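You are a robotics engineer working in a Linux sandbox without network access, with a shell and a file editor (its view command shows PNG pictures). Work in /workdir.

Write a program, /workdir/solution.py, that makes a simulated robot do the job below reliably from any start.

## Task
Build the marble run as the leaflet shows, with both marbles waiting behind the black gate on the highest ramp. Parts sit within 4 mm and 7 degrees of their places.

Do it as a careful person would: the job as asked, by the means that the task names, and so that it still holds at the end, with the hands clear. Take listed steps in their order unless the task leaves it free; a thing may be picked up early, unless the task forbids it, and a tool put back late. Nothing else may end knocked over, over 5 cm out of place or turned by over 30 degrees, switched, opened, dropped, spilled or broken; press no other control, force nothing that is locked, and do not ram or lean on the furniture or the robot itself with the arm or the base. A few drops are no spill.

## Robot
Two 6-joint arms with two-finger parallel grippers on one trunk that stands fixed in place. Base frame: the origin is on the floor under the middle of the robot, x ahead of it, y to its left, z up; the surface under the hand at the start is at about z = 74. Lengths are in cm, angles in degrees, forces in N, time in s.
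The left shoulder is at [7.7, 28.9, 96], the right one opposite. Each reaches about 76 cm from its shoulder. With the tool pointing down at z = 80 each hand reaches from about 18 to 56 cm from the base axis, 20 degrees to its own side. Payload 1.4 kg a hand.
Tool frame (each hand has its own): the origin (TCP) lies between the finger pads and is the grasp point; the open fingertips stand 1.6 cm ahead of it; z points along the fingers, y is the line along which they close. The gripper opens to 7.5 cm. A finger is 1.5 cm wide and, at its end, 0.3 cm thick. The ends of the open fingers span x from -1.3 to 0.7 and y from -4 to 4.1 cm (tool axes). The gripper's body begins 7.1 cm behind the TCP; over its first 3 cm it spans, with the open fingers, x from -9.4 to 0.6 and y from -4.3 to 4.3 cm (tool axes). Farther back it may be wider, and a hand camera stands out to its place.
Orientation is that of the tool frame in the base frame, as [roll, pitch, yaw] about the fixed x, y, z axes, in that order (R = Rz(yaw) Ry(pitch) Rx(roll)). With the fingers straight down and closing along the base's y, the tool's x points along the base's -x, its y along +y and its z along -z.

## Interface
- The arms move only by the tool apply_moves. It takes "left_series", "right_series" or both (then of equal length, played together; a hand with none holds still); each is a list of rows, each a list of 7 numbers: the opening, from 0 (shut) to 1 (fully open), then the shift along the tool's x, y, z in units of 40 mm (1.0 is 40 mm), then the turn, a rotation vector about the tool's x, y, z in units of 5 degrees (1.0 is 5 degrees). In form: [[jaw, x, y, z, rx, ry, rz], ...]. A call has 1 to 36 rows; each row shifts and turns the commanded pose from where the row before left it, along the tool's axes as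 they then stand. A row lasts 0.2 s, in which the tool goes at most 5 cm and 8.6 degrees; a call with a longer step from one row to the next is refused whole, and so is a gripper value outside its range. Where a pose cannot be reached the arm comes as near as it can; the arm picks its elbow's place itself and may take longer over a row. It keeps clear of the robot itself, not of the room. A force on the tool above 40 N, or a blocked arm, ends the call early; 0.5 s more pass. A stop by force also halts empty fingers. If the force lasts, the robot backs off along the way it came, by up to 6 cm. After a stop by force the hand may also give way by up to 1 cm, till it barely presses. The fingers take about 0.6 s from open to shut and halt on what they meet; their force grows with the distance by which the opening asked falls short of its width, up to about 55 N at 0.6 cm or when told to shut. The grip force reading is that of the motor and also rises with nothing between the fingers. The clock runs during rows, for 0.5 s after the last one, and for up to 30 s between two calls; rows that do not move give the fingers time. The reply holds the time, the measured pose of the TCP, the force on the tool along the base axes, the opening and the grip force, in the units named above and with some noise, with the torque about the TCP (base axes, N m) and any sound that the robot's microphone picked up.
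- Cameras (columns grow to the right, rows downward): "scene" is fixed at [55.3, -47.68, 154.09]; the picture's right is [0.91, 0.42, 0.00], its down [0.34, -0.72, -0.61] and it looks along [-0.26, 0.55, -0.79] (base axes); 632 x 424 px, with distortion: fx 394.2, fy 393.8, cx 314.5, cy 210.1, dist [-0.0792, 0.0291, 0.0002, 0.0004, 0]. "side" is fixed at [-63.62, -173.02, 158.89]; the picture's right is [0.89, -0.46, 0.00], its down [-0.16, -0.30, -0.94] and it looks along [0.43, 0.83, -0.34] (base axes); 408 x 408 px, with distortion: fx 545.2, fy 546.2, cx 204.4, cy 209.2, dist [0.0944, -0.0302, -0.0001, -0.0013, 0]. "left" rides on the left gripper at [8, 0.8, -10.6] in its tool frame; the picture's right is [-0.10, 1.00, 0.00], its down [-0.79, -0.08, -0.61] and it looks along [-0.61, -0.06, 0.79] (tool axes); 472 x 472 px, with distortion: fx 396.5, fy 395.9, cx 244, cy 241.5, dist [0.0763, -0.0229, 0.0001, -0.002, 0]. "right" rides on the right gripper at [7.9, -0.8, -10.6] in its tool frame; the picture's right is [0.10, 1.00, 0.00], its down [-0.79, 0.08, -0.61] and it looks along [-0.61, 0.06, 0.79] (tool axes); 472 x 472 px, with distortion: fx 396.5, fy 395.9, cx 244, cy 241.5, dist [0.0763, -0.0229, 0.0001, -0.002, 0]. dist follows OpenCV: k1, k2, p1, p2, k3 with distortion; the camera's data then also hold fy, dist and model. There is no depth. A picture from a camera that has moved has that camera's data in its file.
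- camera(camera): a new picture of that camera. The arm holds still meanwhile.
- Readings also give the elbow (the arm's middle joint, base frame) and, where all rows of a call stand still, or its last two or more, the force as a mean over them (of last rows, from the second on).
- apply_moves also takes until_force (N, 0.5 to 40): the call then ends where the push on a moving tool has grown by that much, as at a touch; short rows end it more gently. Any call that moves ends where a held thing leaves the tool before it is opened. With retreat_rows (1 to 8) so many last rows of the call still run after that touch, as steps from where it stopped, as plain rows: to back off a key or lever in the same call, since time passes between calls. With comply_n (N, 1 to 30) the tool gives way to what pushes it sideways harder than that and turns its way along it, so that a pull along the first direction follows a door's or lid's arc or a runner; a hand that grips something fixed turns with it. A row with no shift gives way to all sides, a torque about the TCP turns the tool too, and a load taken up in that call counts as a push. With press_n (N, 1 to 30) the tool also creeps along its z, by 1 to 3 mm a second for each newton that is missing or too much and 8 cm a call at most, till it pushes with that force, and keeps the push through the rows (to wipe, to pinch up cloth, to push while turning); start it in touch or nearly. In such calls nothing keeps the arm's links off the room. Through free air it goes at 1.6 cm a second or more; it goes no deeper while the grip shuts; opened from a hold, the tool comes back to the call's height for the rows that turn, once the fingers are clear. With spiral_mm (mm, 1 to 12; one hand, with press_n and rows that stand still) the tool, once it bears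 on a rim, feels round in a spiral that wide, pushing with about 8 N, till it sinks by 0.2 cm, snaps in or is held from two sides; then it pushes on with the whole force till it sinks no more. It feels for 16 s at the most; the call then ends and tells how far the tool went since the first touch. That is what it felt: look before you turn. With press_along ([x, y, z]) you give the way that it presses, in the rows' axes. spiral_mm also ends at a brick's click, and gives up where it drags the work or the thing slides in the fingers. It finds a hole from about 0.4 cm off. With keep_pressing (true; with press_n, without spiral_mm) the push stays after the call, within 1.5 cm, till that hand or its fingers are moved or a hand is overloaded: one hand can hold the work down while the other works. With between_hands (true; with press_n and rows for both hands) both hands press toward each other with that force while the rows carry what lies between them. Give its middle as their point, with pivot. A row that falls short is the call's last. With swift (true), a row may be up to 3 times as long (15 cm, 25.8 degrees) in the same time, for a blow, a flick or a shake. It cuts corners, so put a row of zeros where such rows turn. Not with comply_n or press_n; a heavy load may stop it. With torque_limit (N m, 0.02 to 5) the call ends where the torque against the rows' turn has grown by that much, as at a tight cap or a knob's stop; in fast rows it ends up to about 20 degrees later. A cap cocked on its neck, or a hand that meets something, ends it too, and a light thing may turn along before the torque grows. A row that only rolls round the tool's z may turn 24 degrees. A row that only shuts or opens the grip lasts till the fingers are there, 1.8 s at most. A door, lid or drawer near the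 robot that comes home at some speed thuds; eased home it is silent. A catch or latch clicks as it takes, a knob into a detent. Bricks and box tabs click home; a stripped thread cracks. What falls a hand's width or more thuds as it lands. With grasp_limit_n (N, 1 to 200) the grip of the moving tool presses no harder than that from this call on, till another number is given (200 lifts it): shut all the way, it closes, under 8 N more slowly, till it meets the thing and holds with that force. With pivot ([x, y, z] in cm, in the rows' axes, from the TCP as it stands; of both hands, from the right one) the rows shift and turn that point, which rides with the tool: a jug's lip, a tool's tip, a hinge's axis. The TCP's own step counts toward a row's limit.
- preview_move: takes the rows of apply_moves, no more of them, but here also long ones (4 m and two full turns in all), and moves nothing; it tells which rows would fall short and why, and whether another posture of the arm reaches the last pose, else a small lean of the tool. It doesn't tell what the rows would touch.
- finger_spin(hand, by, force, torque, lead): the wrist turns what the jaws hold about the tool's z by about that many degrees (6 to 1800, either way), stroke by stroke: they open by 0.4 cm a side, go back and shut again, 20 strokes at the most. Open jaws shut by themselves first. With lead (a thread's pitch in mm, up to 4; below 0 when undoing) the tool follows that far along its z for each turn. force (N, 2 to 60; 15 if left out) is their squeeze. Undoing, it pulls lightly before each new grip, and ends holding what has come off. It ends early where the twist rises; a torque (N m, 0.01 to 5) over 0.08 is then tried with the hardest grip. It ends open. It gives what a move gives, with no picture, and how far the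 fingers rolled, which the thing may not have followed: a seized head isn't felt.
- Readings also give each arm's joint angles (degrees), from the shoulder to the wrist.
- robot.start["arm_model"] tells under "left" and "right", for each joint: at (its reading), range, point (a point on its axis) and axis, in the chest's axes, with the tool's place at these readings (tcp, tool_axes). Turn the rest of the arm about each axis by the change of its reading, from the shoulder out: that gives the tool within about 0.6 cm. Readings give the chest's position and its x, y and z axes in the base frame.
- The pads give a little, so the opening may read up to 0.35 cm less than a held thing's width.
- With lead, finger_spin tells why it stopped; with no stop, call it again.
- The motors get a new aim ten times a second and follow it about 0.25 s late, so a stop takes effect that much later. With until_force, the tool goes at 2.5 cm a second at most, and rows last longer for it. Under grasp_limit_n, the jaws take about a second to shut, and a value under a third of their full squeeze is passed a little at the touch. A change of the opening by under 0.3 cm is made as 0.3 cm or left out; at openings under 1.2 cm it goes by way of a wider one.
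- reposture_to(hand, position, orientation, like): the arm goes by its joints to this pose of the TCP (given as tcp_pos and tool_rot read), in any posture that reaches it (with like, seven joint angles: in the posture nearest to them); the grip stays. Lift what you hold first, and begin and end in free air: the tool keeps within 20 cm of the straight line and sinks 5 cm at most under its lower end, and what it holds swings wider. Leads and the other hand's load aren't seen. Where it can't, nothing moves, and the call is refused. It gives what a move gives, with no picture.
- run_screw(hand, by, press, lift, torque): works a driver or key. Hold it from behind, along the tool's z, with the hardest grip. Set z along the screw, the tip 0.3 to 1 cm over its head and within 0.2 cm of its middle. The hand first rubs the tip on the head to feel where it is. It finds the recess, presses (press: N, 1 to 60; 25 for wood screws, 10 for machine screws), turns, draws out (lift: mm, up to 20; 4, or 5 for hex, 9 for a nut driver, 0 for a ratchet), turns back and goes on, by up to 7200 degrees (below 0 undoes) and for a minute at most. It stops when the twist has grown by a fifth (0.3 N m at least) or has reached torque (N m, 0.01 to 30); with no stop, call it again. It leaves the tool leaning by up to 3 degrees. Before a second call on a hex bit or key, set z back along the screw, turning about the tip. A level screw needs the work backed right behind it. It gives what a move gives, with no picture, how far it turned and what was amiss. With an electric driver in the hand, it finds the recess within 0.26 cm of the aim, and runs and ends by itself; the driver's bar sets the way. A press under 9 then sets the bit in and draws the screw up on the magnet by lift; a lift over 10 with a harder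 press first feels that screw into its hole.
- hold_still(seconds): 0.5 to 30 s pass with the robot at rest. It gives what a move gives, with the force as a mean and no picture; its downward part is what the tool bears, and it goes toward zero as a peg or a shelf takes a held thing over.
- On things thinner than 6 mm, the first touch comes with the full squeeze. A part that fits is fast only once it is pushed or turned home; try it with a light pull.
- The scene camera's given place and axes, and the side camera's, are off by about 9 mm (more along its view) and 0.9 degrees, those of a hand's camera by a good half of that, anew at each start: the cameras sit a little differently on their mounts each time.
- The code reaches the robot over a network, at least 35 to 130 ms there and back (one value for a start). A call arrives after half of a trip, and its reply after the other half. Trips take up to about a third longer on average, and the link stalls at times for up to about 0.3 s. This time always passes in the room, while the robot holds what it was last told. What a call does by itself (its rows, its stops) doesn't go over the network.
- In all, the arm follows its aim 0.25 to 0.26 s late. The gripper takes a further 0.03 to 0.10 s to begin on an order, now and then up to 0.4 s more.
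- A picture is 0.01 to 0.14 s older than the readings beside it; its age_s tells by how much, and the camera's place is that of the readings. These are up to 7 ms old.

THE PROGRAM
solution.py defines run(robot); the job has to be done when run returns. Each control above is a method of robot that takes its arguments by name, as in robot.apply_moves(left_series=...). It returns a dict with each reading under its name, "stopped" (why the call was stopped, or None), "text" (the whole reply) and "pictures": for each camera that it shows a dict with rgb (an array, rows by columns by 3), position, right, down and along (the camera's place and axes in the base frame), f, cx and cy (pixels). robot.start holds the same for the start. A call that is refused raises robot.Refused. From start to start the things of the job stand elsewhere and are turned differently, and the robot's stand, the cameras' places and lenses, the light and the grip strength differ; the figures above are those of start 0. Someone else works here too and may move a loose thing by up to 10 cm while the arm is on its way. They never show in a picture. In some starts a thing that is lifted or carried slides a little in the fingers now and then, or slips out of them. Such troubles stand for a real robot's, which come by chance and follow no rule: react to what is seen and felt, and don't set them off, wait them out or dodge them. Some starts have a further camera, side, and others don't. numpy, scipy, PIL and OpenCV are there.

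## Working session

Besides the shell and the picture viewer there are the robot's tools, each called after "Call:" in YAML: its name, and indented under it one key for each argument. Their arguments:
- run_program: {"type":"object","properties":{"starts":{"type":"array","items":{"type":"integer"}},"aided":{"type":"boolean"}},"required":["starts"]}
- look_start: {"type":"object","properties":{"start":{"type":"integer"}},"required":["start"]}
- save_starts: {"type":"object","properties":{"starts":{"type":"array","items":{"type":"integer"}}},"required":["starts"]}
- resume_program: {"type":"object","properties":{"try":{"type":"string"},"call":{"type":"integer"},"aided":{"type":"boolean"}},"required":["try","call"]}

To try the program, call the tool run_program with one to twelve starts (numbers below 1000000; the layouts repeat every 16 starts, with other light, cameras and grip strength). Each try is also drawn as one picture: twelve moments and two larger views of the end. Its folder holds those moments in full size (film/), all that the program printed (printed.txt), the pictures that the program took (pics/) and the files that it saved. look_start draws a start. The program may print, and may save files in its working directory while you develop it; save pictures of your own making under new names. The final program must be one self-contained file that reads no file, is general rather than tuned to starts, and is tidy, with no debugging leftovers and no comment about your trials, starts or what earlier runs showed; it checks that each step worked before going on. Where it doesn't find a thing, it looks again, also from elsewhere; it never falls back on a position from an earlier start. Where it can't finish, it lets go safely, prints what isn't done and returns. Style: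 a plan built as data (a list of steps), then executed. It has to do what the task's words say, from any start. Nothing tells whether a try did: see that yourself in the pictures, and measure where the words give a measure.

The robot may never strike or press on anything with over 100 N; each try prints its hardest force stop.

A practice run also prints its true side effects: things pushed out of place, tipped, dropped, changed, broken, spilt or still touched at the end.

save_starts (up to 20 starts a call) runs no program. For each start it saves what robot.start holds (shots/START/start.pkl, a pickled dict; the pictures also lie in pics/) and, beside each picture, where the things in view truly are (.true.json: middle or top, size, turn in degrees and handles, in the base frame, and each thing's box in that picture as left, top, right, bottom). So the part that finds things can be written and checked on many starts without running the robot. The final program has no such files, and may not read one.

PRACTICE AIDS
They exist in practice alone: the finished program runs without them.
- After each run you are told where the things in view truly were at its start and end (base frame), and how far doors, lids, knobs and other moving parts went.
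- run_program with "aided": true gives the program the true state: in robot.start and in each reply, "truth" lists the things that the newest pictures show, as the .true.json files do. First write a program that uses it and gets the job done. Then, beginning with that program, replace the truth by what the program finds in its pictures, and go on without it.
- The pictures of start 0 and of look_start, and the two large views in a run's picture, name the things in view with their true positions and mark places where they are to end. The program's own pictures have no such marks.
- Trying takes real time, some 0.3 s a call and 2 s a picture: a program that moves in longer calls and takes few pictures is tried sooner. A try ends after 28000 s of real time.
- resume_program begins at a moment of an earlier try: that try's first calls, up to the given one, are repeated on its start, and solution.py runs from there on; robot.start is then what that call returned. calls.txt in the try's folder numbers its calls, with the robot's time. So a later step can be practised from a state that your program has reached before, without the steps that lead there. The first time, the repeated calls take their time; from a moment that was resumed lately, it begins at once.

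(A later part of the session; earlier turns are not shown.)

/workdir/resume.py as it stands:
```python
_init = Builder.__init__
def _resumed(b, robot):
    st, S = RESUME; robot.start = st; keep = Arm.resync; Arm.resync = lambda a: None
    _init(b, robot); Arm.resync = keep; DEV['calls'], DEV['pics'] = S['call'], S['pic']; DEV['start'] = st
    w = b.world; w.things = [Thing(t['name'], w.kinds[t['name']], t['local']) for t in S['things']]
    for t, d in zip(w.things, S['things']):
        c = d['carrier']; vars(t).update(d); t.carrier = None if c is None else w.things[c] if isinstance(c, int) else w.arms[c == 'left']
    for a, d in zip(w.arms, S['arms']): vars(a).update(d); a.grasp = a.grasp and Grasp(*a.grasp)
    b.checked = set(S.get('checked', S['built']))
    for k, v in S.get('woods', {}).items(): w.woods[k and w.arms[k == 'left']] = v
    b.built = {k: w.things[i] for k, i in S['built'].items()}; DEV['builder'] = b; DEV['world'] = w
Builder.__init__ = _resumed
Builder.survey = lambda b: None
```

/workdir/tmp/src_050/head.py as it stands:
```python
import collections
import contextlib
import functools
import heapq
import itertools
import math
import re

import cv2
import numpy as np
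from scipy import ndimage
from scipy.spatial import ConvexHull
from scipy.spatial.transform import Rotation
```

```bash
cd /workdir; cat runs/050_start169/calls.txt | tr '\n' ';'; echo; ls runs/050_start169/pics/*.png; cat src/h_job.py
```

```text
1 1.3 s reposture_to;2 2.1 s reposture_to;3 4.3 s apply_moves;4 6.5 s apply_moves;5 10.4 s apply_moves;6 14.4 s apply_moves;7 15.2 s reposture_to;8 15.2 s camera;9 27.1 s apply_moves;10 27.2 s camera;11 37.4 s apply_moves;12 37.5 s camera;13 40.7 s apply_moves;14 40.8 s camera;15 47.5 s apply_moves;16 49.5 s apply_moves;17 49.5 s camera;18 56.0 s apply_moves;19 56.0 s camera;20 61.3 s apply_moves;21 61.3 s camera;22 70.5 s apply_moves;23 70.5 s camera;24 76.8 s apply_moves;25 82.5 s apply_moves;26 84.7 s apply_moves;27 84.8 s camera;28 89.2 s apply_moves;29 89.2 s camera;30 93.8 s apply_moves;31 93.8 s camera;32 102.0 s apply_moves;33 102.1 s camera;34 107.2 s apply_moves;35 107.3 s camera;36 113.1 s apply_moves;37 117.7 s apply_moves;38 117.8 s camera;39 122.8 s apply_moves;40 127.2 s apply_moves;41 129.4 s apply_moves;42 129.5 s camera;43 138.5 s apply_moves;44 142.9 s apply_moves;45 146.3 s apply_moves;46 146.4 s camera;47 150.5 s apply_moves;48 150.6 s camera;49 160.2 s apply_moves;50 162.4 s apply_moves;51 162.4 s camera;52 169.0 s apply_moves;
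runs/050_start169/pics/000_left.png
runs/050_start169/pics/000_right.png
runs/050_start169/pics/000_scene.png
runs/050_start169/pics/000_side.png
runs/050_start169/pics/010_scene.png
runs/050_start169/pics/013_right.png
runs/050_start169/pics/016_right.png
runs/050_start169/pics/018_right.png
runs/050_start169/pics/022_right.png
runs/050_start169/pics/025_right.png
runs/050_start169/pics/028_scene.png
runs/050_start169/pics/031_right.png
runs/050_start169/pics/037_left.png
runs/050_start169/pics/040_left.png
runs/050_start169/pics/042_left.png
runs/050_start169/pics/045_left.png
runs/050_start169/pics/047_left.png
runs/050_start169/pics/051_right.png
runs/050_start169/pics/057_left.png
runs/050_start169/pics/063_right.png
runs/050_start169/pics/065_scene.png
runs/050_start169/pics/069_left.png
# ---------------------------------------------------------------- the leaflet as data

# seat: the part's pose on what it rests on; depth: how far it goes into or over that;
# foot: the point of the part that enters first; play: how well that has to be aimed;
# wobble: how far it may then sit off (cm across, cm up, degrees of tilt and of turn);
# let_go: where it is released, from its seat, if it is to roll there by itself.
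Step = collections.namedtuple('Step', 'label part on seat depth foot play wobble let_go', defaults=[None])


def post_and_ramp(colour):
    post, half = colour + ' post', POSTS[colour] / 2
    return [Step(post, post, 'base', SOCKETS[colour] @ flat(0, 0, half - SOCKET_DEPTH),
                 SOCKET_DEPTH + 0.1, (0, 0, -half), 0.045, (0.04, 0.02, 0.3, 1)),
            Step('ramp on the ' + post, 'ramp', post, flat(0, 0, half - COLLAR_DEPTH),
                 COLLAR_DEPTH, (0, 0, 0), 0.045, (0.12, 0.1, 1.2, 1.5))]


def marble_step(label, x):
    seat, start = (apply(TROUGH, (along, 0, FLOOR + MARBLE + 0.01)) for along in (x, -2.0))
    return Step(label, 'marble', TOP_RAMP, pose(seat), 0, (0, 0, 0), 0.12, (0.2, 0.1, 0.1, 0.1),
                start - seat + 1.4 * EZ)


FLOOR, TOP_RAMP = 0.31, 'ramp on the red post'
PLAN = [Step('cup', 'cup', 'base', flat(*RING, 0), 0.42, (0, 0, 0), 0.04, (0.08, 0.04, 0.4, 0.1)),
        *post_and_ramp('blue'), *post_and_ramp('green'), *post_and_ramp('yellow'), *post_and_ramp('red'),
        Step('gate', 'gate', TOP_RAMP, pose(apply(TROUGH, (SLOT, 0, FLOOR))),
             1.27, (0, 0, 0), 0.04, (0.1, 0.06, 3, 1.5)),
        marble_step('first marble', SLOT - 0.2 - MARBLE),
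        marble_step('second marble', SLOT - 0.2 - 3 * MARBLE)]
STEPS = {step.label: step for step in PLAN}


# ---------------------------------------------------------------- doing the job

MOUNT_SPREAD = (0.3, 0.3, 0.5, 0.3, 0.3, 0.3)
MISFIT = 4.5                # standard deviations by which a sight may disagree with the others
PATIENCE = 80               # how many actions a step may take
TRIES = 14                  # how often a part is tried for its mouth with one grip
MIDDLE = np.array([36, 0])  # where both hands reach best
HOVER = 0.7                 # how far above its mouth a part is lined up


class Builder:
    def __init__(self, robot):
        self.world = World(robot)
        self.planner = Planner(self.world)
        eye = Picture(robot.start['pictures']['scene']).eye[:3, 3]
        self.parks = {arm: self.planner.park(arm, eye) for arm in self.world.arms}
        self.built, self.checked, self.unfound = {}, set(), set()

    # -- getting about

    def travel(self, arm, *goals):
        """Go to the first of some postures to which there is a way."""
        for goal, caution in itertools.product(goals, (1.0, 0.35)):
            legs = self.planner.way(arm, goal, caution)
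            if legs:
                for path, pace in legs:
                    arm.follow(path, pace)
                return
        raise Trouble(f'no free way for the {arm.name} arm')

    def reach(self, arm, tool):
        q, room = arm.joints_for(tool)
        if room < 1:
            raise Trouble(f'the {arm.name} arm cannot reach that far')
        self.travel(arm, q)

    def park(self, arm):
        if np.abs(arm.q - self.parks[arm]).max() > 3:
            self.travel(arm, self.parks[arm], *PARKS)

    # -- getting to know the table

    def calibrate(self, arm):
        """Learn the errors of an arm from pictures of the base, which has to stand still meanwhile."""
        world, base, other = self.world, self.built['base'], self.world.other(arm)
        self.park(other)
        given, doubt = base.pose, 0.01 if other.calibrated else 3.0
        sights, views, visited, misfit = [], [], [], 0
        for opening in (7.5, 5.0, 3.0, 6.5, 4.0, 7.5, 5.5, 7.0):
            qs = self.planner.viewpoints(arm, base.pose[:3, 3], (24, 29, 34), 3.0 if sights else 5.0)
            if sights:
                novelty = np.linalg.norm((qs[:, None] - visited) * (1, 1, 1, 1, 1, 0.5), axis=2).min(axis=1)
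                order = np.argsort(-novelty)[len(qs) // 8:]
            else:
                order = np.argsort(np.abs(qs[:, 4:] - (90, 0)).sum(axis=1))[len(views):]
            arm.opening = opening
            self.travel(arm, *qs[order[:9:3]])
            picture = world.look(arm)
            visited.append(arm.q)
            views.append((picture, finger_edges(arm.width), []))
            fit = world.find_base(picture, 1.0 if sights else 2.0)
            if fit:
                world.learn_colours(picture, fit.poses[base])
                sights.append((arm.q, inverse(picture.eye) @ fit.poses[base], fit.cover))
                base.pose, misfit = arm.calibrate(sights, given, doubt)
            if len(sights) == 5 or misfit > MISFIT:
                break
        self.fit_mount(arm, views)
        if sights:
            base.pose, misfit = arm.calibrate(sights, given, doubt)
        if (other.calibrated and self.relocate() > 1.2) or misfit > MISFIT or len(sights) < 3:
            arm.set_errors(0 * arm.errors)
            raise Trouble(f'the {arm.name} hand does not find the base standing still')
        arm.calibrated, base.doubt = True, 0.3

    @staticmethod
    def fit_mount(arm, views):
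        """Correct the pose of a hand's camera by how it sees the fingers."""
        fit = Fit(views, lambda x: [inverse(arm.mount @ nudge(x))] * len(views), MOUNT_SPREAD, 4000)
        arm.mount = arm.mount @ nudge(fit.x)

    def relocate(self):
        """Find the base afresh, and tell by how many cm it has moved."""
        base = self.built['base']
        for nth in range(5):
            picture = self.overlook(base.centre, 34, nth)
            fit = picture and self.world.find_base(picture, 2.0)
            if fit:
                distance, angle = gap(base.pose, fit.poses[base])
                base.pose, base.doubt = fit.poses[base], 0.3
                return max(distance, angle / 3)
        raise Trouble('the base is not to be seen')

    def overlook(self, point, distance=34, nth=0):
        """A picture of a point from above, by the hand on its side if that can."""
        for arm in sorted(self.world.arms[::1 if point[1] < 0 else -1], key=lambda arm: not arm.calibrated):
            qs = self.planner.viewpoints(arm, point, (distance, distance + 6), 3.0)
            if len(qs):
                plain = np.abs(qs[:, 4:] - (90, 0)).sum(axis=1) + np.arange(len(qs))
                order = self.planner.random.permutation(len(qs)) if nth else np.argsort(plain)
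                self.park(self.world.other(arm))
                arm.opening = 7.5
                self.travel(arm, *qs[order[:3]])
                return self.world.look(arm)
        return None

    def rise(self, arm):
        """Lift a hand clear of the parts before they are known."""
        arm.follow(np.array([arm.q, arm.q - np.eye(6)[1] * 12]), 3.0)

    def overview(self, names):
        """Find things with the scene camera, which is aligned by whatever is well known."""
        world = self.world
        for arm in world.arms:
            self.park(arm)
        scene = world.look()
        world.things = [thing for thing in world.things if thing.doubt < 0.5]
        for base in world.named('base'):
            world.learn_colours(scene, base.pose)
        world.discover(scene, names)
        if world.missing('base') and not self.inspect('base'):
            raise Trouble('the base is not to be seen')
        self.built['base'], = world.named('base')

    def inspect(self, name):
        """Find a fixture afresh with a hand's camera, and the parts that it holds."""
        world, known = self.world, self.world.named(name)
        area = np.reshape(FIXTURES[name], (2, 2)).T
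        parts = [thing for thing in world.things if world.under(thing) in known]
        for nth in range(8):
            spot = known[0].centre[:2] if known and nth < 3 else self.planner.random.uniform(*area)
            picture = self.overlook(np.r_[spot, BOARD + 3], 34, nth)
            if picture:
                world.things = [thing for thing in world.things if thing not in known]
                world.discover(picture, [name])
                for board in world.named(name):
                    for thing in parts:
                        thing.pose = board.pose @ inverse(known[0].pose) @ thing.pose
                    self.examine(picture, [part for part in HOMES if HOMES[part][0] == name], False)
                    return True
                world.things += known
        return False

    def survey(self):
        """Find the base, the boards and the parts, and calibrate both arms."""
        right, left = self.world.arms
        plain = [*FIXTURES, *(name for name in PARTS if name not in ('gate', 'ramp'))]
        for chore, item in [(self.rise, right), (self.rise, left), (self.overview, plain),
                            (self.calibrate, right), (self.overview, plain), (self.inspect, 'post board'),
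                            (self.calibrate, left), (self.inspect, 'ramp board')]:
            for tries_left in (2, 1, 0):
                try:
                    chore(item)
                    break
                except Trouble as trouble:
                    print(trouble)
                    if not tries_left:
                        raise

    def lost(self):
        return [name for name in PARTS if self.world.missing(name) and name not in self.unfound]

    def search(self):
        """Look for missing parts where they last were, with the scene camera, then all over the table."""
        world = self.world
        for thing in list(world.things):
            if thing.name in PARTS and thing.doubt > 0.6 and thing in world.things:
                self.examine(self.overlook(thing.centre, 30, thing.mishaps), [], False)
        places = [world.last_seen[name] for name in self.lost() if name in world.last_seen]
        self.sweep(places, 32, 0)
        if self.lost():
            for arm in world.arms:
                self.park(arm)
            scene = world.look()
            for fallen, name in itertools.product((False, True), self.lost()):
                if world.missing(name):
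                    self.sweep(world.hints(scene, name, fallen), 26, 0)
        tour = sorted(TOUR, key=lambda spot: min((np.linalg.norm(spot - place) for place in places), default=0))
        self.sweep(2 * places + tour, 34, 1)
        self.unfound.update(self.lost())
        world.mirages = [thing for thing in world.mirages if thing.name not in self.unfound]

    def sweep(self, spots, distance, nth):
        """Look at some spots for as long as a part is missing."""
        for spot in spots:
            if self.lost():
                self.examine(self.overlook(spot, distance, nth), self.lost())

    def examine(self, picture, names, fallen=True):
        """Check the known parts against a picture, and look in it for missing ones."""
        if picture:
            lost = self.lost()
            self.world.review(picture, [thing for thing in self.world.things if thing.name in PARTS])
            names = [*names, *(name for name in self.lost() if name not in lost)]
            self.world.discover(picture, names)
            if fallen:
                self.world.discover(picture, names, True)

    # -- close looks

    def seated(self, thing, step, times=1.0):
        """Set a part's pose to its seat, and give the freedom that it has there."""
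        across, up, tilt, yaw = times * np.array(step.wobble)
        thing.pose = self.built[step.on].pose @ step.seat
        return Freedom([thing], pose(thing.centre), (across, across, up, tilt, tilt, yaw))

    def sight_build(self, picture, focus='base'):
        """Bring the pose of the base and all on it up to date, as this hand sees it from here."""
        world, base, thing = self.world, self.built['base'], self.built[focus]
        group = [base, *world.carried(base)]
        centre = pose((picture.arm.pose[:3, 3] + base.centre) / 2)
        freedoms = [] if thing is base else [self.seated(thing, STEPS[focus])]
        for reach in (0.2, 1.0):
            whole = Freedom(group, centre, reach * np.array([1, 1, 1, 1.5, 1.5, 2]))
            fit = world.refit(picture, whole, *freedoms)
            if fit.count < 30:
                return None
            if fit.match > 0.42:
                base.pose, thing.pose = fit.poses[base], fit.poses[thing]
                return fit
        base.doubt = 3.0
        raise Trouble('the base is not where it was')

    def sight_held(self, picture, thing, settled=False):
        """Bring a held part's pose up to date; it may have slid or turned between the pads.

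        A settled pose is given up only for one that fits clearly better.
        """
        arm, refit, before = thing.carrier, self.world.refit, thing.local
        least = EXPECTED * GOOD_MATCH[thing.name]

        def tried(reach, start=arm.centred(before)):
            thing.local = start
            found = refit(picture, thing.slipping(reach))
            thing.local = before
            return found

        def merit(found):
< truncated lines 295-448 >
...d)
        self.park(giver)
        self.sight_held(self.world.look(hold.arm), thing)

    def seat(self, step):
        """Where a step's part is let go, in the room."""
        place = self.built[step.on].pose @ step.seat
        return place if step.let_go is None else place @ pose(step.let_go)

    def put(self, hold, thing, step):
        arm, world = hold.arm, self.world
        thing.relabel(inverse(hold.turn))
        placing = Placing(self, thing, step)
        self.planner.failed[self.planner.key(arm, placing.goal(0))] += 1
        self.park(world.other(arm))
        self.reach(arm, placing.goal(step.depth + 3))
        placing.sight(False)
        arm.grasp = arm.grasp._replace(cost=arm.grasp.cost + 4)     # a second time, a new grip may do better
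        placing.insert()
        with reporting():
            self.park(world.other(arm))
        self.let_go(arm, thing, hold.away)
        thing.pass_to(self.built['base'])
        self.built[step.label] = thing
        if self.verdict(world.look(arm), step)[0] == 'right':
            self.checked.add(step.label)

    def check(self, step):
        """Look from several sides whether a built part sits right; other parts in sight count too."""
        thing, verdicts, place = self.built[step.label], collections.Counter(), None
        for nth in range(4):
            picture = self.overlook(thing.centre, 28, nth)
            verdict, seen = self.verdict(picture, step) if picture else ('hidden', None)
            verdicts[verdict] += 1
            place = place if seen is None else seen
            if verdict == 'right' or verdicts['askew'] > 1:
                break
        if not verdicts['right'] and verdicts['askew'] + verdicts['gone'] > 1:
            del self.built[step.label]
            thing.pass_to(None)
            self.checked -= {step.on, PLAN[PLAN.index(step) - 1].label}
            if place is None:
                self.world.forget(thing)
            else:
                thing.pose = place
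            raise Trouble(f'the {thing.name} does not sit as the leaflet shows')
        self.checked.add(step.label)
        self.checked.update(other.label for other in PLAN if picture and other.label not in self.checked
                            and other.label in self.built and self.verdict(picture, other)[0] == 'right')

    def lay_down(self, thing, near=None):
        """Free a hand by laying its part on a free place."""
        with self.as_built():
            arm, (place, away) = thing.carrier, self.planner.resting_site(thing, thing.centre if near is None else near)
        tool = place @ inverse(thing.local)
        self.park(self.world.other(arm))
        self.reach(arm, raised(tool, LIFT))
        arm.slide(tool, 0.6)
        self.let_go(arm, thing, away)
        self.world.forget(thing)

    def set_down(self, thing):
        """Free a hand that can go nowhere else, as low as it can sink."""
        arm = thing.carrier
        path = arm.line(raised(arm.pose, TABLE - arm.pose[2, 3]), True)
        gaps = self.world.clearance(arm, path, arm.width, (), apply(thing.local, thing.kind.dots))
        free = np.cumprod(gaps > 0.3).sum()
        if free > 1:
            arm.follow(path[:free], 0.9)
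        self.let_go(arm, thing, raised)

    # -- the course of the job

    def held(self):
        return [thing for thing in self.world.things if thing.carrier in self.world.arms]

    @contextlib.contextmanager
    def as_built(self):
        """Plan, for a while, as though the whole run stood already."""
        world, things, parts = self.world, self.world.things, dict(self.built)
        for step in PLAN:
            if step.label not in parts:
                parts[step.label] = Thing(step.part, world.kinds[step.part], parts[step.on].pose @ step.seat)
                parts[step.label].doubt = 0.8
        world.things = things + [part for part in parts.values() if part not in things]
        try:
            yield
        finally:
            world.things = things

    def rescue(self):
        """Take up a stray marble that the growing run would shut in, so as to lay it elsewhere."""
        for marble in self.world.named('marble'):
            if not (marble.carrier or marble.in_the_open or self.world.under(marble)):
                with self.as_built():
                    marble.in_the_open = bool(self.planner.takes(marble))
                for hold in () if marble.in_the_open else self.planner.takes(marble):
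                    return self.take(hold, marble)

    def relay(self, things):
        """Lay one of these parts where both hands reach it; those that none can take get a new look."""
        for thing in things:
            for hold in () if thing.carrier else self.planner.takes(thing)[:1]:
                self.take(hold, thing)
            if thing.carrier:
                return self.lay_down(thing, MIDDLE)
            thing.doubt, thing.mishaps = 0.7, thing.mishaps + 1
            if thing.mishaps > 2:
                self.world.forget(thing)

    def work(self, step):
        """One action toward a step of the plan."""
        world = self.world
        if step.label in self.built:
            return self.check(step)
        for thing in self.held():
            if thing.name != step.part or thing.mishaps > 2:
                self.lay_down(thing)
        if not self.held():
            self.unfound.discard(step.part)
            self.search()
        world.settle()
        if not self.held() and step.part != 'marble':
            self.rescue()
            if self.held():
                return
        things = [thing for thing in world.named(step.part) if thing not in self.built.values()]
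        things = self.held() or sorted(things, key=lambda thing: (not thing.refound, -abs(thing.centre[1])))
        seat = self.seat(step)
        site = Site(seat, step.depth + 3, apply(seat, step.foot) + (step.depth + 0.3) * EZ)
        thing, actions = self.planner.choose(things, site)
        if not actions:
            self.relay(things)
            raise DeadEnd(f'no direct way to bring a {step.part} to its place' if things else f'no {step.part} is found')
        verb, hold, offer = actions[0]
        if verb == 'take':
            self.take(hold, thing)
            for marble in world.named('marble') if 'post' in thing.name else ():
                if self.planner.cornered(marble):
                    self.rake(thing, marble)
        elif verb == 'pass':
            self.hand_over(hold, thing, offer)
        else:
            self.put(hold, thing, step)

    def recover(self):
        """After trouble: note what has left the hands, and find again the fixtures that may have moved."""
        world, base = self.world, self.built['base']
        for thing in self.held():
            arm = thing.carrier
            thing.mishaps += 1
            arm.grip(0, thing.kind.force)
            if arm.width < max(arm.grasp.width - 0.8, 0.15):
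                world.forget(thing)
        if base.doubt > 1.2:
            self.relocate()
        for name in BOARDS:
            if any(board.doubt > 1.2 for board in world.named(name)):
                self.inspect(name)

    def build(self):
        """Work through the plan; a step that goes wrong is looked at afresh."""
        effort, troubled = collections.Counter(), False
        while to_do := [step for step in PLAN if step.label not in self.checked]:
            effort[to_do[0].label] += 1
            if effort[to_do[0].label] > PATIENCE:
                raise Trouble(f'the {to_do[0].label} cannot be put in its place')
            try:
                if troubled:
                    troubled = False
                    self.recover()
                self.work(to_do[0])
            except Trouble as trouble:
                print(f'{to_do[0].label}: {trouble}')
                effort[to_do[0].label] += trouble.weight
                troubled = True

    def finish(self):
        """Leave the hands empty and clear, and tell what is not done."""
        for chore in (self.lay_down, self.lay_down, self.set_down):
            for thing in self.held():
                with reporting():
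                    chore(thing)
        for arm in self.world.arms * 2:
            with reporting():
                self.park(arm)
        undone = [step.label for step in PLAN if step.label not in self.checked]
        print('Not done: ' + ', '.join(undone) if undone else 'The marble run is built.')


class Placing:
    """A held part on its way into its seat, steered by the hand's camera.

    A camera judges distance worst. Where that tells, the other hand helps by looking from the side.
    """

    def __init__(self, builder, thing, step):
        self.builder, self.world, self.thing, self.step = builder, builder.world, thing, step
        self.arm, self.helper = thing.carrier, None
        self.bias = np.eye(4)           # the part's pose as the helper sees it, on its seeming one
        self.offset = np.zeros(3)       # how far beside the mouth the try is aimed

    def goal(self, height):
        """The tool's pose that has the part so high over its seat."""
        place = pose(self.offset + height * EZ) @ self.builder.seat(self.step)
        return place @ inverse(self.thing.local @ self.bias)

    @property
    def foot(self):
        return apply(self.thing.local @ self.bias, self.step.foot)

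    @property
    def height(self):
        return (apply(self.arm.pose, self.foot) - apply(self.goal(0), self.foot))[2]

    @property
    def ray(self):
        """The way in which the hand's camera sees the part's foot."""
        return self.arm.pose[:3, :3] @ unit(self.foot - self.arm.mount[:3, 3])

    def sight(self, settled=True):
        picture = self.world.look(self.arm)
        if not (settled and (self.thing.edge_on or self.helper)):
            self.builder.sight_held(picture, self.thing, settled)
        fit = self.builder.sight_build(picture, self.step.on)
        if self.helper and not self.sight_aside(picture, self.world.look(self.helper), fit.count if fit else 30):
            self.builder.sight_held(picture, self.thing, settled)

    def sight_aside(self, own, aside, count):
        """Fit the part to the pictures of both hands; the own one shows the build by count samples."""
        world, thing, base = self.world, self.thing, self.builder.built['base']
        if world.realign(aside, [base, *world.carried(base)], (0.4, 0.4, 0.5, 0.7, 0.7, 0.7)).match < 0.4:
            return False
        pad, up = self.arm.pose @ pose(PAD), unit(np.cross(self.ray, self.arm.pose[:3, 1]))
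        axes, start = np.c_[self.ray, np.cross(up, self.ray), up], thing.pose

        def places(x):
            held = pad @ nudge(x[:6]) @ inverse(pad) @ start
            return held, pose(axes @ x[6:]) @ held

        fit = Fit([(picture, thing.kind.shape, world.hiders(picture, thing)) for picture in (own, aside)],
                  lambda x: [inverse(picture.eye) @ place for picture, place in zip((own, aside), places(x))],
                  (0.25, 0.02, 0.25, 0.2, 4, 0.3, 0.4, 0.04 + 6 / count, 0.1 + 6 / count), 3000)
        if fit.count < 20 or len(fit.outlines[1]) < 15 or fit.match < 0.85 * GOOD_MATCH[thing.name]:
            return False
        thing.pose, seen = places(fit.x)
        self.bias = inverse(thing.pose) @ seen
        return True

    def call_helper(self):
        """Bring the other hand to a new side view, if there is one."""
        other, foot = self.world.other(self.arm), apply(self.arm.pose, self.foot)
        qs = self.builder.planner.side_views(other, self.thing, foot, self.ray, self.arm.joints_for(self.goal(0))[0])
        with contextlib.suppress(Trouble):
            other.opening = 7.5
            self.builder.travel(other, *[q for q in qs if np.abs(q - other.q).max() > 25][:4])
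            self.helper = other

    def line_up(self, height, sinking):
        near = self.step.play * np.array([1, 1, 3])
        for _ in range(10):
            self.sight()
            if (sinking and self.height < height
                    or self.arm.trim(self.goal(height), self.foot, near, 1.5, sinking)):
                break

    def press(self, lined_up, height):
        """Push on toward a height, with the hand over the seat as it was lined up."""
        tool = pose(self.offset) @ self.builder.seat(self.step) @ inverse(lined_up)
        self.arm.slide(raised(tool, self.arm.pose[2, 3] - tool[2, 3] + height - self.height), 0.35, free=False)
        self.arm.relax()
        self.sight()

    def enter(self):
        """Line the part up just over the mouth, sink it in by the shoulder alone, and press it home."""
        arm, mouth = self.arm, self.step.depth
        q, _ = arm.joints_for(self.goal(mouth))
        slope = arm.chain.slopes(q, apply(self.goal(mouth), self.foot))[:3, 1]
        q[1] += HOVER / slope[2]
        arm.slide(arm.tool(q), 0.6)
        self.line_up(mouth, True)
        lined_up = self.thing.local @ self.bias
        straight = np.linalg.norm(slope[:2] / slope[2]) < 0.15
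        arm.sink(self.foot, max(self.height - mouth + (0.9 if straight else 0.35), 0.1))
        if straight:
            self.sight()
        else:
            self.press(lined_up, mouth - 1.0)
        for beyond in (0.4, 0.9):
            if 0.2 < self.height < mouth - 0.25:
                self.press(lined_up, -beyond)

    def seek(self):
        """Try for the mouth, first where it seems to be, then on a spiral drawn out along the camera's view."""
        mouth = self.step.depth
        for nth in range(TRIES):
            if nth % 4 == 1 or not nth and (self.ray[2] > -0.6 or self.thing.edge_on):
                self.call_helper()
                self.sight()
            level = self.ray * (1, 1, 0)
            along, across = math.sqrt(max(nth - 1, 0) / TRIES) * np.array([math.cos(2.4 * nth), math.sin(2.4 * nth)])
            self.offset = along * (0.1 + 0.5 * level @ level) * unit(level) + across * 0.08 * unit(np.cross(EZ, level))
            self.enter()
            if self.height < min(0.35, mouth * (0.3 + 0.08 * nth)):
                return
            self.arm.slide(self.goal(mouth + 1.6), 0.6)
            self.sight()
        raise Trouble(f'the {self.thing.name} does not go in')

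    def insert(self):
        """Bring the part to where it is let go; after trouble, draw it straight up again."""
        try:
            if self.step.depth:
                self.seek()
            else:
                self.arm.slide(self.goal(0), 0.6)
                self.line_up(0, False)
        except Trouble:
            self.arm.retreat(raised, self.step.depth + 3)
            raise


def run(robot):
    builder = Builder(robot)
    try:
        builder.survey()
        builder.build()
        builder.checked -= {step.label for step in PLAN if step.part in ('cup', 'ramp', 'marble')}
        builder.build()
    except Trouble as trouble:
        print(f'Giving up: {trouble}')
    builder.finish()
```

View /workdir/runs/050_start169/film.png

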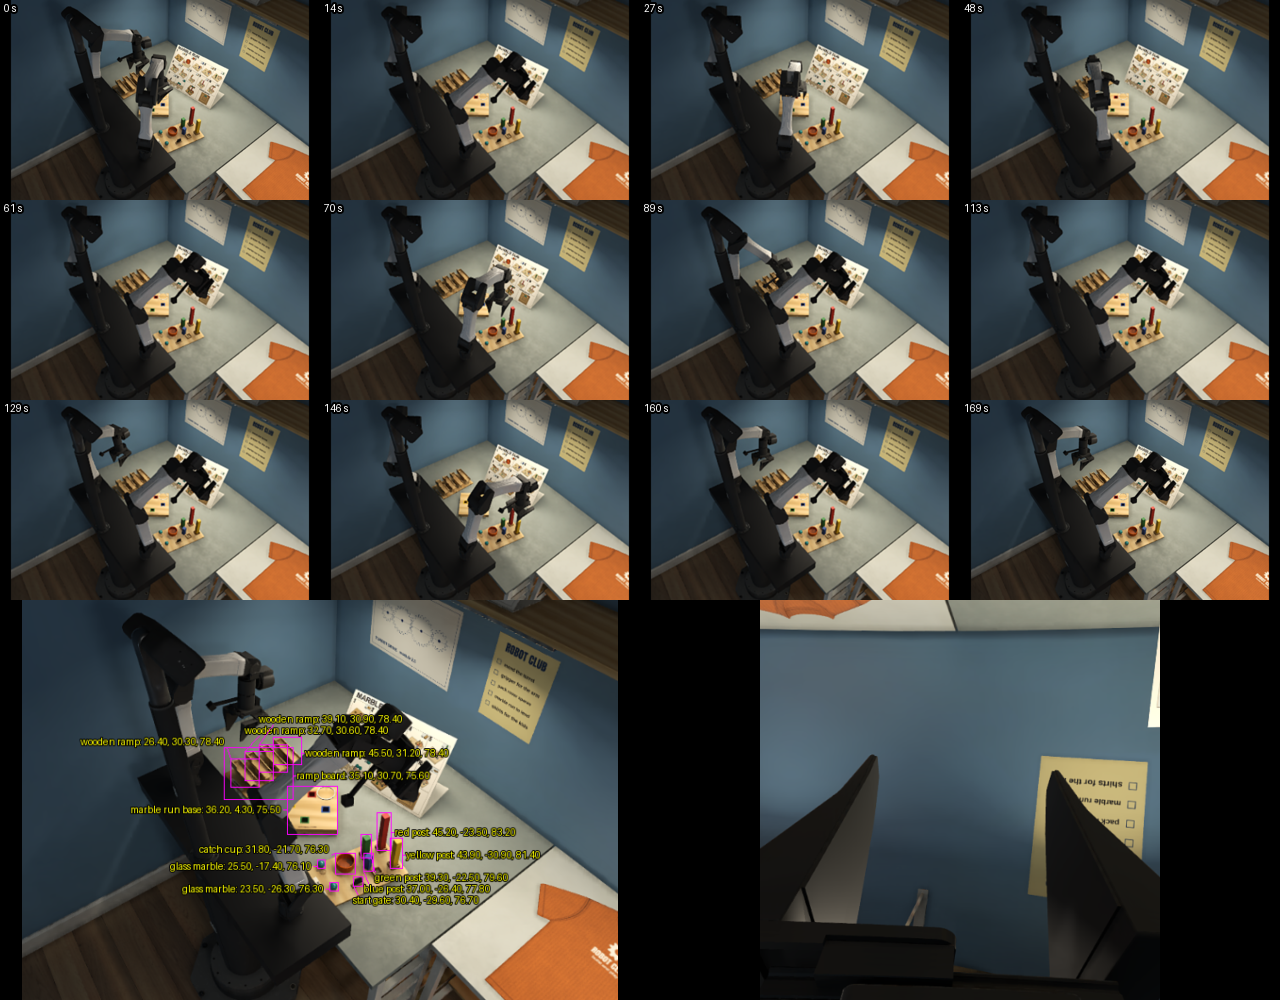

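```bash
cd /workdir; cat devtail.py; cat build.py; free -m; dmesg 2>/dev/null | tail -5; ls -la --time-style=full-iso runs/050_start169 runs/050_start169/pics | tail -32; ls -la --time-style=full-iso runs/050_start170 runs/050_start168 runs/050_start167| grep -v pics
```

```text
# ======================= dev wrapper (not in the final program)
import pickle, time, traceback
np.set_printoptions(precision=2, suppress=True, linewidth=200)
DEV = dict(fits=[], calls=0, pics=0, truth=[], log=[], t=0)
def note(*a):
    DEV['log'].append(f"[{DEV['calls']}c {DEV['pics']}p {time.process_time():.0f}s] " + ' '.join(str(x) for x in a))
class Spy:
    def __init__(s, robot): s._r = robot; s.start = robot.start; s.Refused = robot.Refused
    def __getattr__(s, n):
        f = getattr(s._r, n)
        def g(**k):
            if time.process_time() > 750: raise RuntimeError('practice limit')
            r = f(**k); DEV['calls'] += 1; DEV['t'] = r.get('t', DEV['t'])
            if n == 'camera': DEV['pics'] += 1; DEV['data'] = r['pictures'][k['camera']]
            else: DEV['reply'] = r
            if r.get('truth'): DEV['truth'] = r['truth']
            if n != 'preview_move' and (r.get('stopped') or 'out of reach' in r.get('text', '')): note('STOP', n, r.get('stopped'), r['text'].split('\nt:')[0][:300].replace('\n', ' | '))
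            return r
        return g
def spy(cls, name, after=None, before=None):
    f = getattr(cls, name)
    def g(self, *a, **k):
        if before: before(self, *a, **k)
        r = f(self, *a, **k)
        if after: after(self, r, *a, **k)
        return r
    setattr(cls, name, g)
def _look(w, p, arm=None):
    p.n = DEV['pics']; DEV['world'] = w
    d = dict(DEV['data']); d['rgb'] = cv2.imencode('.png', np.asarray(d['rgb']), [cv2.IMWRITE_PNG_COMPRESSION, 1])[1]
    DEV.setdefault('shots', {})[p.n] = dict(data=d, arm=arm and arm.name, eye=p.eye, truth=DEV['truth'], call=DEV['calls'], fits=[], state=snapshot(DEV['builder']),
        arms=[dict(name=a.name, q=a.q, width=a.width, pose=a.pose, mount=a.mount, errors=a.errors) for a in w.arms],
        things=[(t.name, t.pose, t.carrier and t.carrier.name, t.doubt) for t in w.things])
spy(World, 'look', _look)
def _refit(w, fit, p, *fr, **k):
    if hasattr(p, 'n'):
        DEV['shots'][p.n]['fits'].append(dict(names=[t.name for t in fit.poses], starts=[t.pose for t in fit.poses], poses=list(fit.poses.values()), known=[t in w.things for t in fit.poses],
            match=fit.match, count=fit.count, share=fit.share, x=fit.x, sd=np.sqrt(np.diag(fit.cover)), spread=fit.spread,
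            px=np.concatenate([o.pixels for o in fit.outlines]).astype(np.float32), hits=np.concatenate(getattr(fit, 'hits', [[]])).astype(np.float16)))
spy(World, 'refit', _refit)
spy(Arm, 'calibrate', lambda a, r, s, b, d: note('calib', a.name, len(s), round(r[1], 1), r[0][:2, 3], *( [a.errors] if len(s) >= 5 else [])))
spy(Arm, 'resync', None, lambda a: note('resync', a.name))
spy(World, 'forget', None, lambda w, t: note('forget', t.name, t.centre))
def snapshot(b):
    w = b.world; T = w.things
    ref = lambda c: None if c is None else c.name if c in w.arms else T.index(c)
    return dict(call=DEV['calls'], pic=DEV['pics'], checked=set(b.checked), woods={a and a.name: v for a, v in w.woods.items()}, built={k: T.index(t) for k, t in b.built.items() if t in T},
        things=[dict({k: v for k, v in vars(t).items() if k != 'kind'}, carrier=ref(t.carrier)) for t in T],
        arms=[{k: (tuple(v) if k == 'grasp' and v else np.copy(v) if isinstance(v, np.ndarray) else v) for k, v in vars(a).items() if k not in ('robot', 'chain')} for a in w.arms])
def _snap(b, *a):
    DEV['builder'] = b; DEV.setdefault('states', []).append(snapshot(b))
spy(Builder, 'work', None, _snap)
spy(Builder, 'survey', None, _snap)
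exec(EXTRA)
_run = run
def run(robot):
    try:
        _run(Spy(robot))
    except Exception:
        note(traceback.format_exc()); print(traceback.format_exc()[-700:])
    w = DEV.get('world'); _snap(DEV['builder']); DEV.setdefault('start', dict(robot.start))
    if w: DEV['end'] = [(t.name, t.pose, t.carrier and t.carrier.name, t.doubt) for t in w.things]
    note('end, robot time', DEV['t']); print(DEV['log'][-1])
    open('log.txt', 'w').write('\n'.join(DEV['log']) + '\n')
    pickle.dump({k: DEV.get(k) for k in ('shots', 'end', 'truth', 'states', 'start', 'sends', 'exp')}, open('dev.pkl', 'wb'))
"""build.py [final] | [resume RUN K(work index)|pN(picture)] [exp FILE]"""
import sys,glob,pickle,base64,zlib
import numpy as np
parts=['src/head.py']+sorted(glob.glob('src/[a-z]_*.py')); A=sys.argv
s='\n\n'.join(open(p).read().rstrip('\n')+'\n' for p in parts)
if 'final' not in A:
    extra=open('extra.py').read()
    if 'resume' in A:
        run,k=A[A.index('resume')+1:][:2]; run=sorted(glob.glob(f'runs/{run}*'))[0]; D=pickle.load(open(run+'/dev.pkl','rb'))
        S=D['shots'][int(k[1:])]['state'] if k[0]=='p' else next(x for x in D['states'][::-1] if x['call']==int(k))
        st=dict(D['start']); st['pictures']={n:dict(p,rgb=np.zeros((8,8,3),np.uint8)) for n,p in st['pictures'].items()}; st.pop('truth',None)
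        extra+='\nimport base64, zlib\nRESUME = pickle.loads(zlib.decompress(base64.b64decode(%r)))\n'%base64.b64encode(zlib.compress(pickle.dumps((st,S))))+open('resume.py').read()
        print('resume',run[5:],'call',S['call'])
    if 'exp' in A: extra+='\n'+open(A[A.index('exp')+1]).read()
    s+=open('devtail.py').read().replace('exec(EXTRA)',extra)
open('solution.py','w').write(s); compile(s,'solution.py','exec'); print(len(s.splitlines()),'lines')
               total        used        free      shared  buff/cache   available
Mem:            3984         376        3263          13         589        3608
Swap:              0           0           0
-rw-r--r-- 1 agent agent    273 1970-01-01 00:00:00.000000000 +0000 016_right.json
-rw-r--r-- 1 agent agent 331339 1970-01-01 00:00:00.000000000 +0000 016_right.png
-rw-r--r-- 1 agent agent    274 1970-01-01 00:00:00.000000000 +0000 018_right.json
-rw-r--r-- 1 agent agent 332703 1970-01-01 00:00:00.000000000 +0000 018_right.png
-rw-r--r-- 1 agent agent    277 1970-01-01 00:00:00.000000000 +0000 022_right.json
-rw-r--r-- 1 agent agent 330143 1970-01-01 00:00:00.000000000 +0000 022_right.png
-rw-r--r-- 1 agent agent    274 1970-01-01 00:00:00.000000000 +0000 025_right.json
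-rw-r--r-- 1 agent agent 326198 1970-01-01 00:00:00.000000000 +0000 025_right.png
-rw-r--r-- 1 agent agent    272 1970-01-01 00:00:00.000000000 +0000 028_scene.json
-rw-r--r-- 1 agent agent 392664 1970-01-01 00:00:00.000000000 +0000 028_scene.png
-rw-r--r-- 1 agent agent    275 1970-01-01 00:00:00.000000000 +0000 031_right.json
-rw-r--r-- 1 agent agent 330270 1970-01-01 00:00:00.000000000 +0000 031_right.png
-rw-r--r-- 1 agent agent    273 1970-01-01 00:00:00.000000000 +0000 037_left.json
-rw-r--r-- 1 agent agent 297381 1970-01-01 00:00:00.000000000 +0000 037_left.png
-rw-r--r-- 1 agent agent    273 1970-01-01 00:00:00.000000000 +0000 040_left.json
-rw-r--r-- 1 agent agent 314192 1970-01-01 00:00:00.000000000 +0000 040_left.png
-rw-r--r-- 1 agent agent    274 1970-01-01 00:00:00.000000000 +0000 042_left.json
-rw-r--r-- 1 agent agent 310407 1970-01-01 00:00:00.000000000 +0000 042_left.png
-rw-r--r-- 1 agent agent    277 1970-01-01 00:00:00.000000000 +0000 045_left.json
-rw-r--r-- 1 agent agent 298219 1970-01-01 00:00:00.000000000 +0000 045_left.png
-rw-r--r-- 1 agent agent    273 1970-01-01 00:00:00.000000000 +0000 047_left.json
-rw-r--r-- 1 agent agent 314505 1970-01-01 00:00:00.000000000 +0000 047_left.png
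-rw-r--r-- 1 agent agent    275 1970-01-01 00:00:00.000000000 +0000 051_right.json
-rw-r--r-- 1 agent agent 326115 1970-01-01 00:00:00.000000000 +0000 051_right.png
-rw-r--r-- 1 agent agent    273 1970-01-01 00:00:00.000000000 +0000 057_left.json
-rw-r--r-- 1 agent agent 290241 1970-01-01 00:00:00.000000000 +0000 057_left.png
-rw-r--r-- 1 agent agent    273 1970-01-01 00:00:00.000000000 +0000 063_right.json
-rw-r--r-- 1 agent agent 312960 1970-01-01 00:00:00.000000000 +0000 063_right.png
-rw-r--r-- 1 agent agent    272 1970-01-01 00:00:00.000000000 +0000 065_scene.json
-rw-r--r-- 1 agent agent 392993 1970-01-01 00:00:00.000000000 +0000 065_scene.png
-rw-r--r-- 1 agent agent    274 1970-01-01 00:00:00.000000000 +0000 069_left.json
-rw-r--r-- 1 agent agent 289593 1970-01-01 00:00:00.000000000 +0000 069_left.png
runs/050_start167:
total 59596
drwxr-xr-x   4 agent agent     4096 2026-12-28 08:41:06.906087504 +0000 .
drwxr-xr-x 100 agent agent     4096 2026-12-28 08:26:39.886126441 +0000 ..
-rw-r--r--   1 agent agent     9708 1970-01-01 00:00:00.000000000 +0000 calls.txt
-rw-r--r--   1 agent agent 59424323 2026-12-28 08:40:42.734088590 +0000 dev.pkl
drwxr-xr-x   2 agent agent     4096 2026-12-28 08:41:06.842087507 +0000 film
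-rw-r--r--   1 agent agent  1353404 1970-01-01 00:00:00.000000000 +0000 film.png
-rw-r--r--   1 agent agent    38889 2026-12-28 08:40:42.547085771 +0000 log.txt
-rw-r--r--   1 agent agent       64 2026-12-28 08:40:42.542088598 +0000 printed.txt
-rw-r--r--   1 agent agent   153831 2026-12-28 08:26:25.680752518 +0000 solution.py

runs/050_start168:
total 59460
drwxr-xr-x   4 agent agent     4096 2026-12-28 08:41:12.706087244 +0000 .
drwxr-xr-x 100 agent agent     4096 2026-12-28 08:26:39.886126441 +0000 ..
-rw-r--r--   1 agent agent    10435 1970-01-01 00:00:00.000000000 +0000 calls.txt
-rw-r--r--   1 agent agent 59243833 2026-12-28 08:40:50.986088219 +0000 dev.pkl
drwxr-xr-x   2 agent agent     4096 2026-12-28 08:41:12.630087247 +0000 film
-rw-r--r--   1 agent agent  1391916 1970-01-01 00:00:00.000000000 +0000 film.png
-rw-r--r--   1 agent agent    44325 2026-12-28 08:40:50.755149589 +0000 log.txt
-rw-r--r--   1 agent agent       64 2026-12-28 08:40:50.750088230 +0000 printed.txt
-rw-r--r--   1 agent agent   153831 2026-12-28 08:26:26.947300911 +0000 solution.py

runs/050_start170:
total 61124
drwxr-xr-x   4 agent agent     4096 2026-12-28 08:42:17.378084339 +0000 .
drwxr-xr-x 100 agent agent     4096 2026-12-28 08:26:39.886126441 +0000 ..
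-rw-r--r--   1 agent agent    10637 1970-01-01 00:00:00.000000000 +0000 calls.txt
-rw-r--r--   1 agent agent 60986469 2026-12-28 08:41:56.250085288 +0000 dev.pkl
drwxr-xr-x   2 agent agent     4096 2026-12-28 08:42:17.286084343 +0000 film
-rw-r--r--   1 agent agent  1354899 1970-01-01 00:00:00.000000000 +0000 film.png
-rw-r--r--   1 agent agent    44861 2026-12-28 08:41:55.989546293 +0000 log.txt
-rw-r--r--   1 agent agent       65 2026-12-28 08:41:55.982085300 +0000 printed.txt
-rw-r--r--   1 agent agent   153831 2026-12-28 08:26:26.684917816 +0000 solution.py
```

```bash
cd /workdir; sed -n 293,450p src/h_job.py
```

```text
    def sight_offered(self, picture, thing):
        """Bring a part that the other hand holds out up to date, as this hand sees it."""
        frame = pose(thing.centre, picture.eye[:3, :3])
        freedoms = [Freedom([thing], frame, (reach, reach, 0.3, 1.5, 1.5, 1.5)) for reach in (0.5, 1.2)]
        freedoms += [Freedom([thing], thing.carrier.pose @ pose(PAD), (0.6, 0.6, 0.6, 1.5, 9, 1.5))]
        fits = [self.world.refit(picture, freedom, tries=2000) for freedom in freedoms]
        fit = fits[np.argmax([fit.match - 0.04 * k for k, fit in enumerate(fits)])]
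        if fit.match < EXPECTED * GOOD_MATCH[thing.name] or fit.count < 12:
            raise Trouble(f'the {thing.name} is not seen in the other hand')
        thing.pose = fit.poses[thing]
        return fit

    def sight_loose(self, picture, thing):
        """Bring a part that is to be taken up to date."""
        world, ground = self.world, self.world.under(thing)
        if ground is self.built['base']:
            self.sight_build(picture)
        elif ground:
            world.register(picture, ground)
            if world.at_home(picture, thing):
                return
        if not any(world.confirm(picture, thing, reach) for reach in (max(0.4, thing.doubt), 1.6)):
            world.forget(thing)
            world.discover(picture, [thing.name])
            if ground:
                ground.doubt = 1.5
            raise Trouble(f'the {thing.name} is not where it was')

    def verdict(self, picture, step):
        """How a picture shows a built part: 'right', 'askew' with its pose, 'gone' or 'hidden'."""
        thing = self.built[step.label]
        if not self.sight_build(picture, step.on):
            return 'hidden', None
        fit, wider = (self.world.refit(picture, self.seated(thing, step, times)) for times in (1, 8))
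        if wider.match > max(fit.match + 0.08, GOOD_MATCH[thing.name]):
            fit = wider
        if fit.count < 20 or fit.share < 0.2:
            return 'hidden', None
        if fit.match < EXPECTED * GOOD_MATCH[thing.name]:
            return 'gone' if fit.share > 0.45 else 'hidden', None
        place, ray = fit.poses[thing], unit(thing.centre - picture.eye[:3, 3])
        off = apply(place, thing.kind.middle) - thing.centre
        off -= 0.65 * (off @ ray) * ray             # distance is what a camera judges worst
        near = np.linalg.norm(off) < max(0.35, 3.5 * step.wobble[0]) and gap(thing.pose, place)[1] < 6.5
        return 'right' if near else 'askew', place

    # -- handling

    def approach(self, hold, thing, sight):
        """Bring the open hand round a part, looking twice on the way, and shut it."""
        world, arm, grasp, away = self.world, hold.arm, hold.grasp, hold.away
        thing.relabel(hold.turn)
        arm.opening, effort = grasp.opening, self.planner.key(arm, thing.pose @ grasp.tool)
        self.planner.failed[effort] += 1
        self.reach(arm, away(thing.pose @ grasp.tool, LOOK_BACK))
        tips = hand_dots(0)[0]
        near = next((back for back in (3, 4, 5)
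                     if thing.kind.distance(apply(away(grasp.tool, back), tips)).min() > 0.8), 6)
        for back in (near, 0):
            picture, expected = world.look(arm), thing.centre
            sight(picture, thing)
            if back:
                world.review(picture, [other for other in world.things if other is not thing and
                                       other.name in PARTS and np.linalg.norm(other.centre - expected) < 14])
            path = arm.line(raised(thing.pose @ grasp.tool, 0 if world.under(thing) else world.sunk(thing)))
            if (np.linalg.norm(thing.centre - expected) > 2
                    or world.clearance(arm, path, grasp.opening, [thing]).min() < -self.planner.slack):
                raise Trouble(f'the way to the {thing.name} is not as planned')
            if back:
                arm.opening = self.planner.opening(arm, grasp, thing, path)
            goal = away(thing.pose @ grasp.tool, back)
            arm.slide(goal, 0.9 if back else 0.6)
            for _ in range(4):
                if arm.trim(goal, PAD, (0.2, 0.2, 0.3) if back else (0.12, 0.12, 0.3), 2.5):
                    break
        opening, before = arm.opening, arm.pose
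        if np.linalg.norm(arm.miss(goal, PAD, False)[0][:3]) < 0.7:
            arm.grip(0, thing.kind.force)
        jolt = np.linalg.norm((inverse(before) @ arm.pose)[:3, 3] * (1, 0, 1))
        if abs(arm.width - grasp.width) > 0.35 or arm.width < 0.15 or jolt > 0.55:
            arm.grip(opening)
            arm.retreat(away, LOOK_BACK)
            raise Trouble(f'the {thing.name} was not gripped as meant')
        self.planner.failed[effort] -= 1
        thing.pass_to(arm)
        arm.grasp, thing.doubt = grasp, 0.3
        thing.local = arm.centred(thing.local)

    def let_go(self, arm, thing, away):
        arm.grip(self.planner.opening(arm, arm.grasp, thing, arm.line(away(arm.pose, LOOK_BACK), True)))
        if thing.carrier is arm:
            thing.pass_to(None)
        arm.retreat(away, LOOK_BACK)

    def take(self, hold, thing):
        arm = hold.arm
        self.park(self.world.other(arm))
        self.approach(hold, thing, self.sight_loose)
        arm.retreat(raised if thing.kind.lift else hold.away, LIFT)
        self.sight_held(self.world.look(arm), thing)

    def rake(self, post, marble):
        """Use a held post to push a marble out of a corner, if it can get behind it."""
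        world, arm, places = self.world, post.carrier, self.planner.stroke(post, marble)
        if places is None:
            return

        def tool(place):
            return pose(marble.centre) @ place @ inverse(post.local)

        self.reach(arm, tool(places[0]))
        picture = world.look(arm)
        self.sight_held(picture, post)
        if any(world.confirm(picture, marble, reach) for reach in (0.5, 1.6)):
            arm.slide(tool(places[1]), 0.6)
            for _ in range(3):
                arm.trim(tool(places[1]), post.local[:3, 3], 0.2, 1.5)
            arm.slide(tool(places[2]), 0.25)
            arm.slide(tool(places[3]), 0.6)
        world.forget(marble)

    def hand_over(self, hold, thing, offer):
        giver = thing.carrier
        self.park(hold.arm)
        self.travel(giver, offer)
        self.sight_held(self.world.look(giver), thing)
        held = thing.local
        try:
            self.approach(hold, thing, self.sight_offered)
        except Trouble:
            thing.local = held @ hold.turn
            raise
        self.let_go(giver, thing, backed)
        self.park(giver)
        self.sight_held(self.world.look(hold.arm), thing)

    def seat(self, step):
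        """Where a step's part is let go, in the room."""
        place = self.built[step.on].pose @ step.seat
        return place if step.let_go is None else place @ pose(step.let_go)

    def put(self, hold, thing, step):
        arm, world = hold.arm, self.world
        thing.relabel(inverse(hold.turn))
        placing = Placing(self, thing, step)
        self.planner.failed[self.planner.key(arm, placing.goal(0))] += 1
        self.park(world.other(arm))
        self.reach(arm, placing.goal(step.depth + 3))
        placing.sight(False)
        arm.grasp = arm.grasp._replace(cost=arm.grasp.cost + 4)     # a second time, a new grip may do better
        placing.insert()
        with reporting():
            self.park(world.other(arm))
        self.let_go(arm, thing, hold.away)
        thing.pass_to(self.built['base'])
        self.built[step.label] = thing
        if self.verdict(world.look(arm), step)[0] == 'right':
            self.checked.add(step.label)
```

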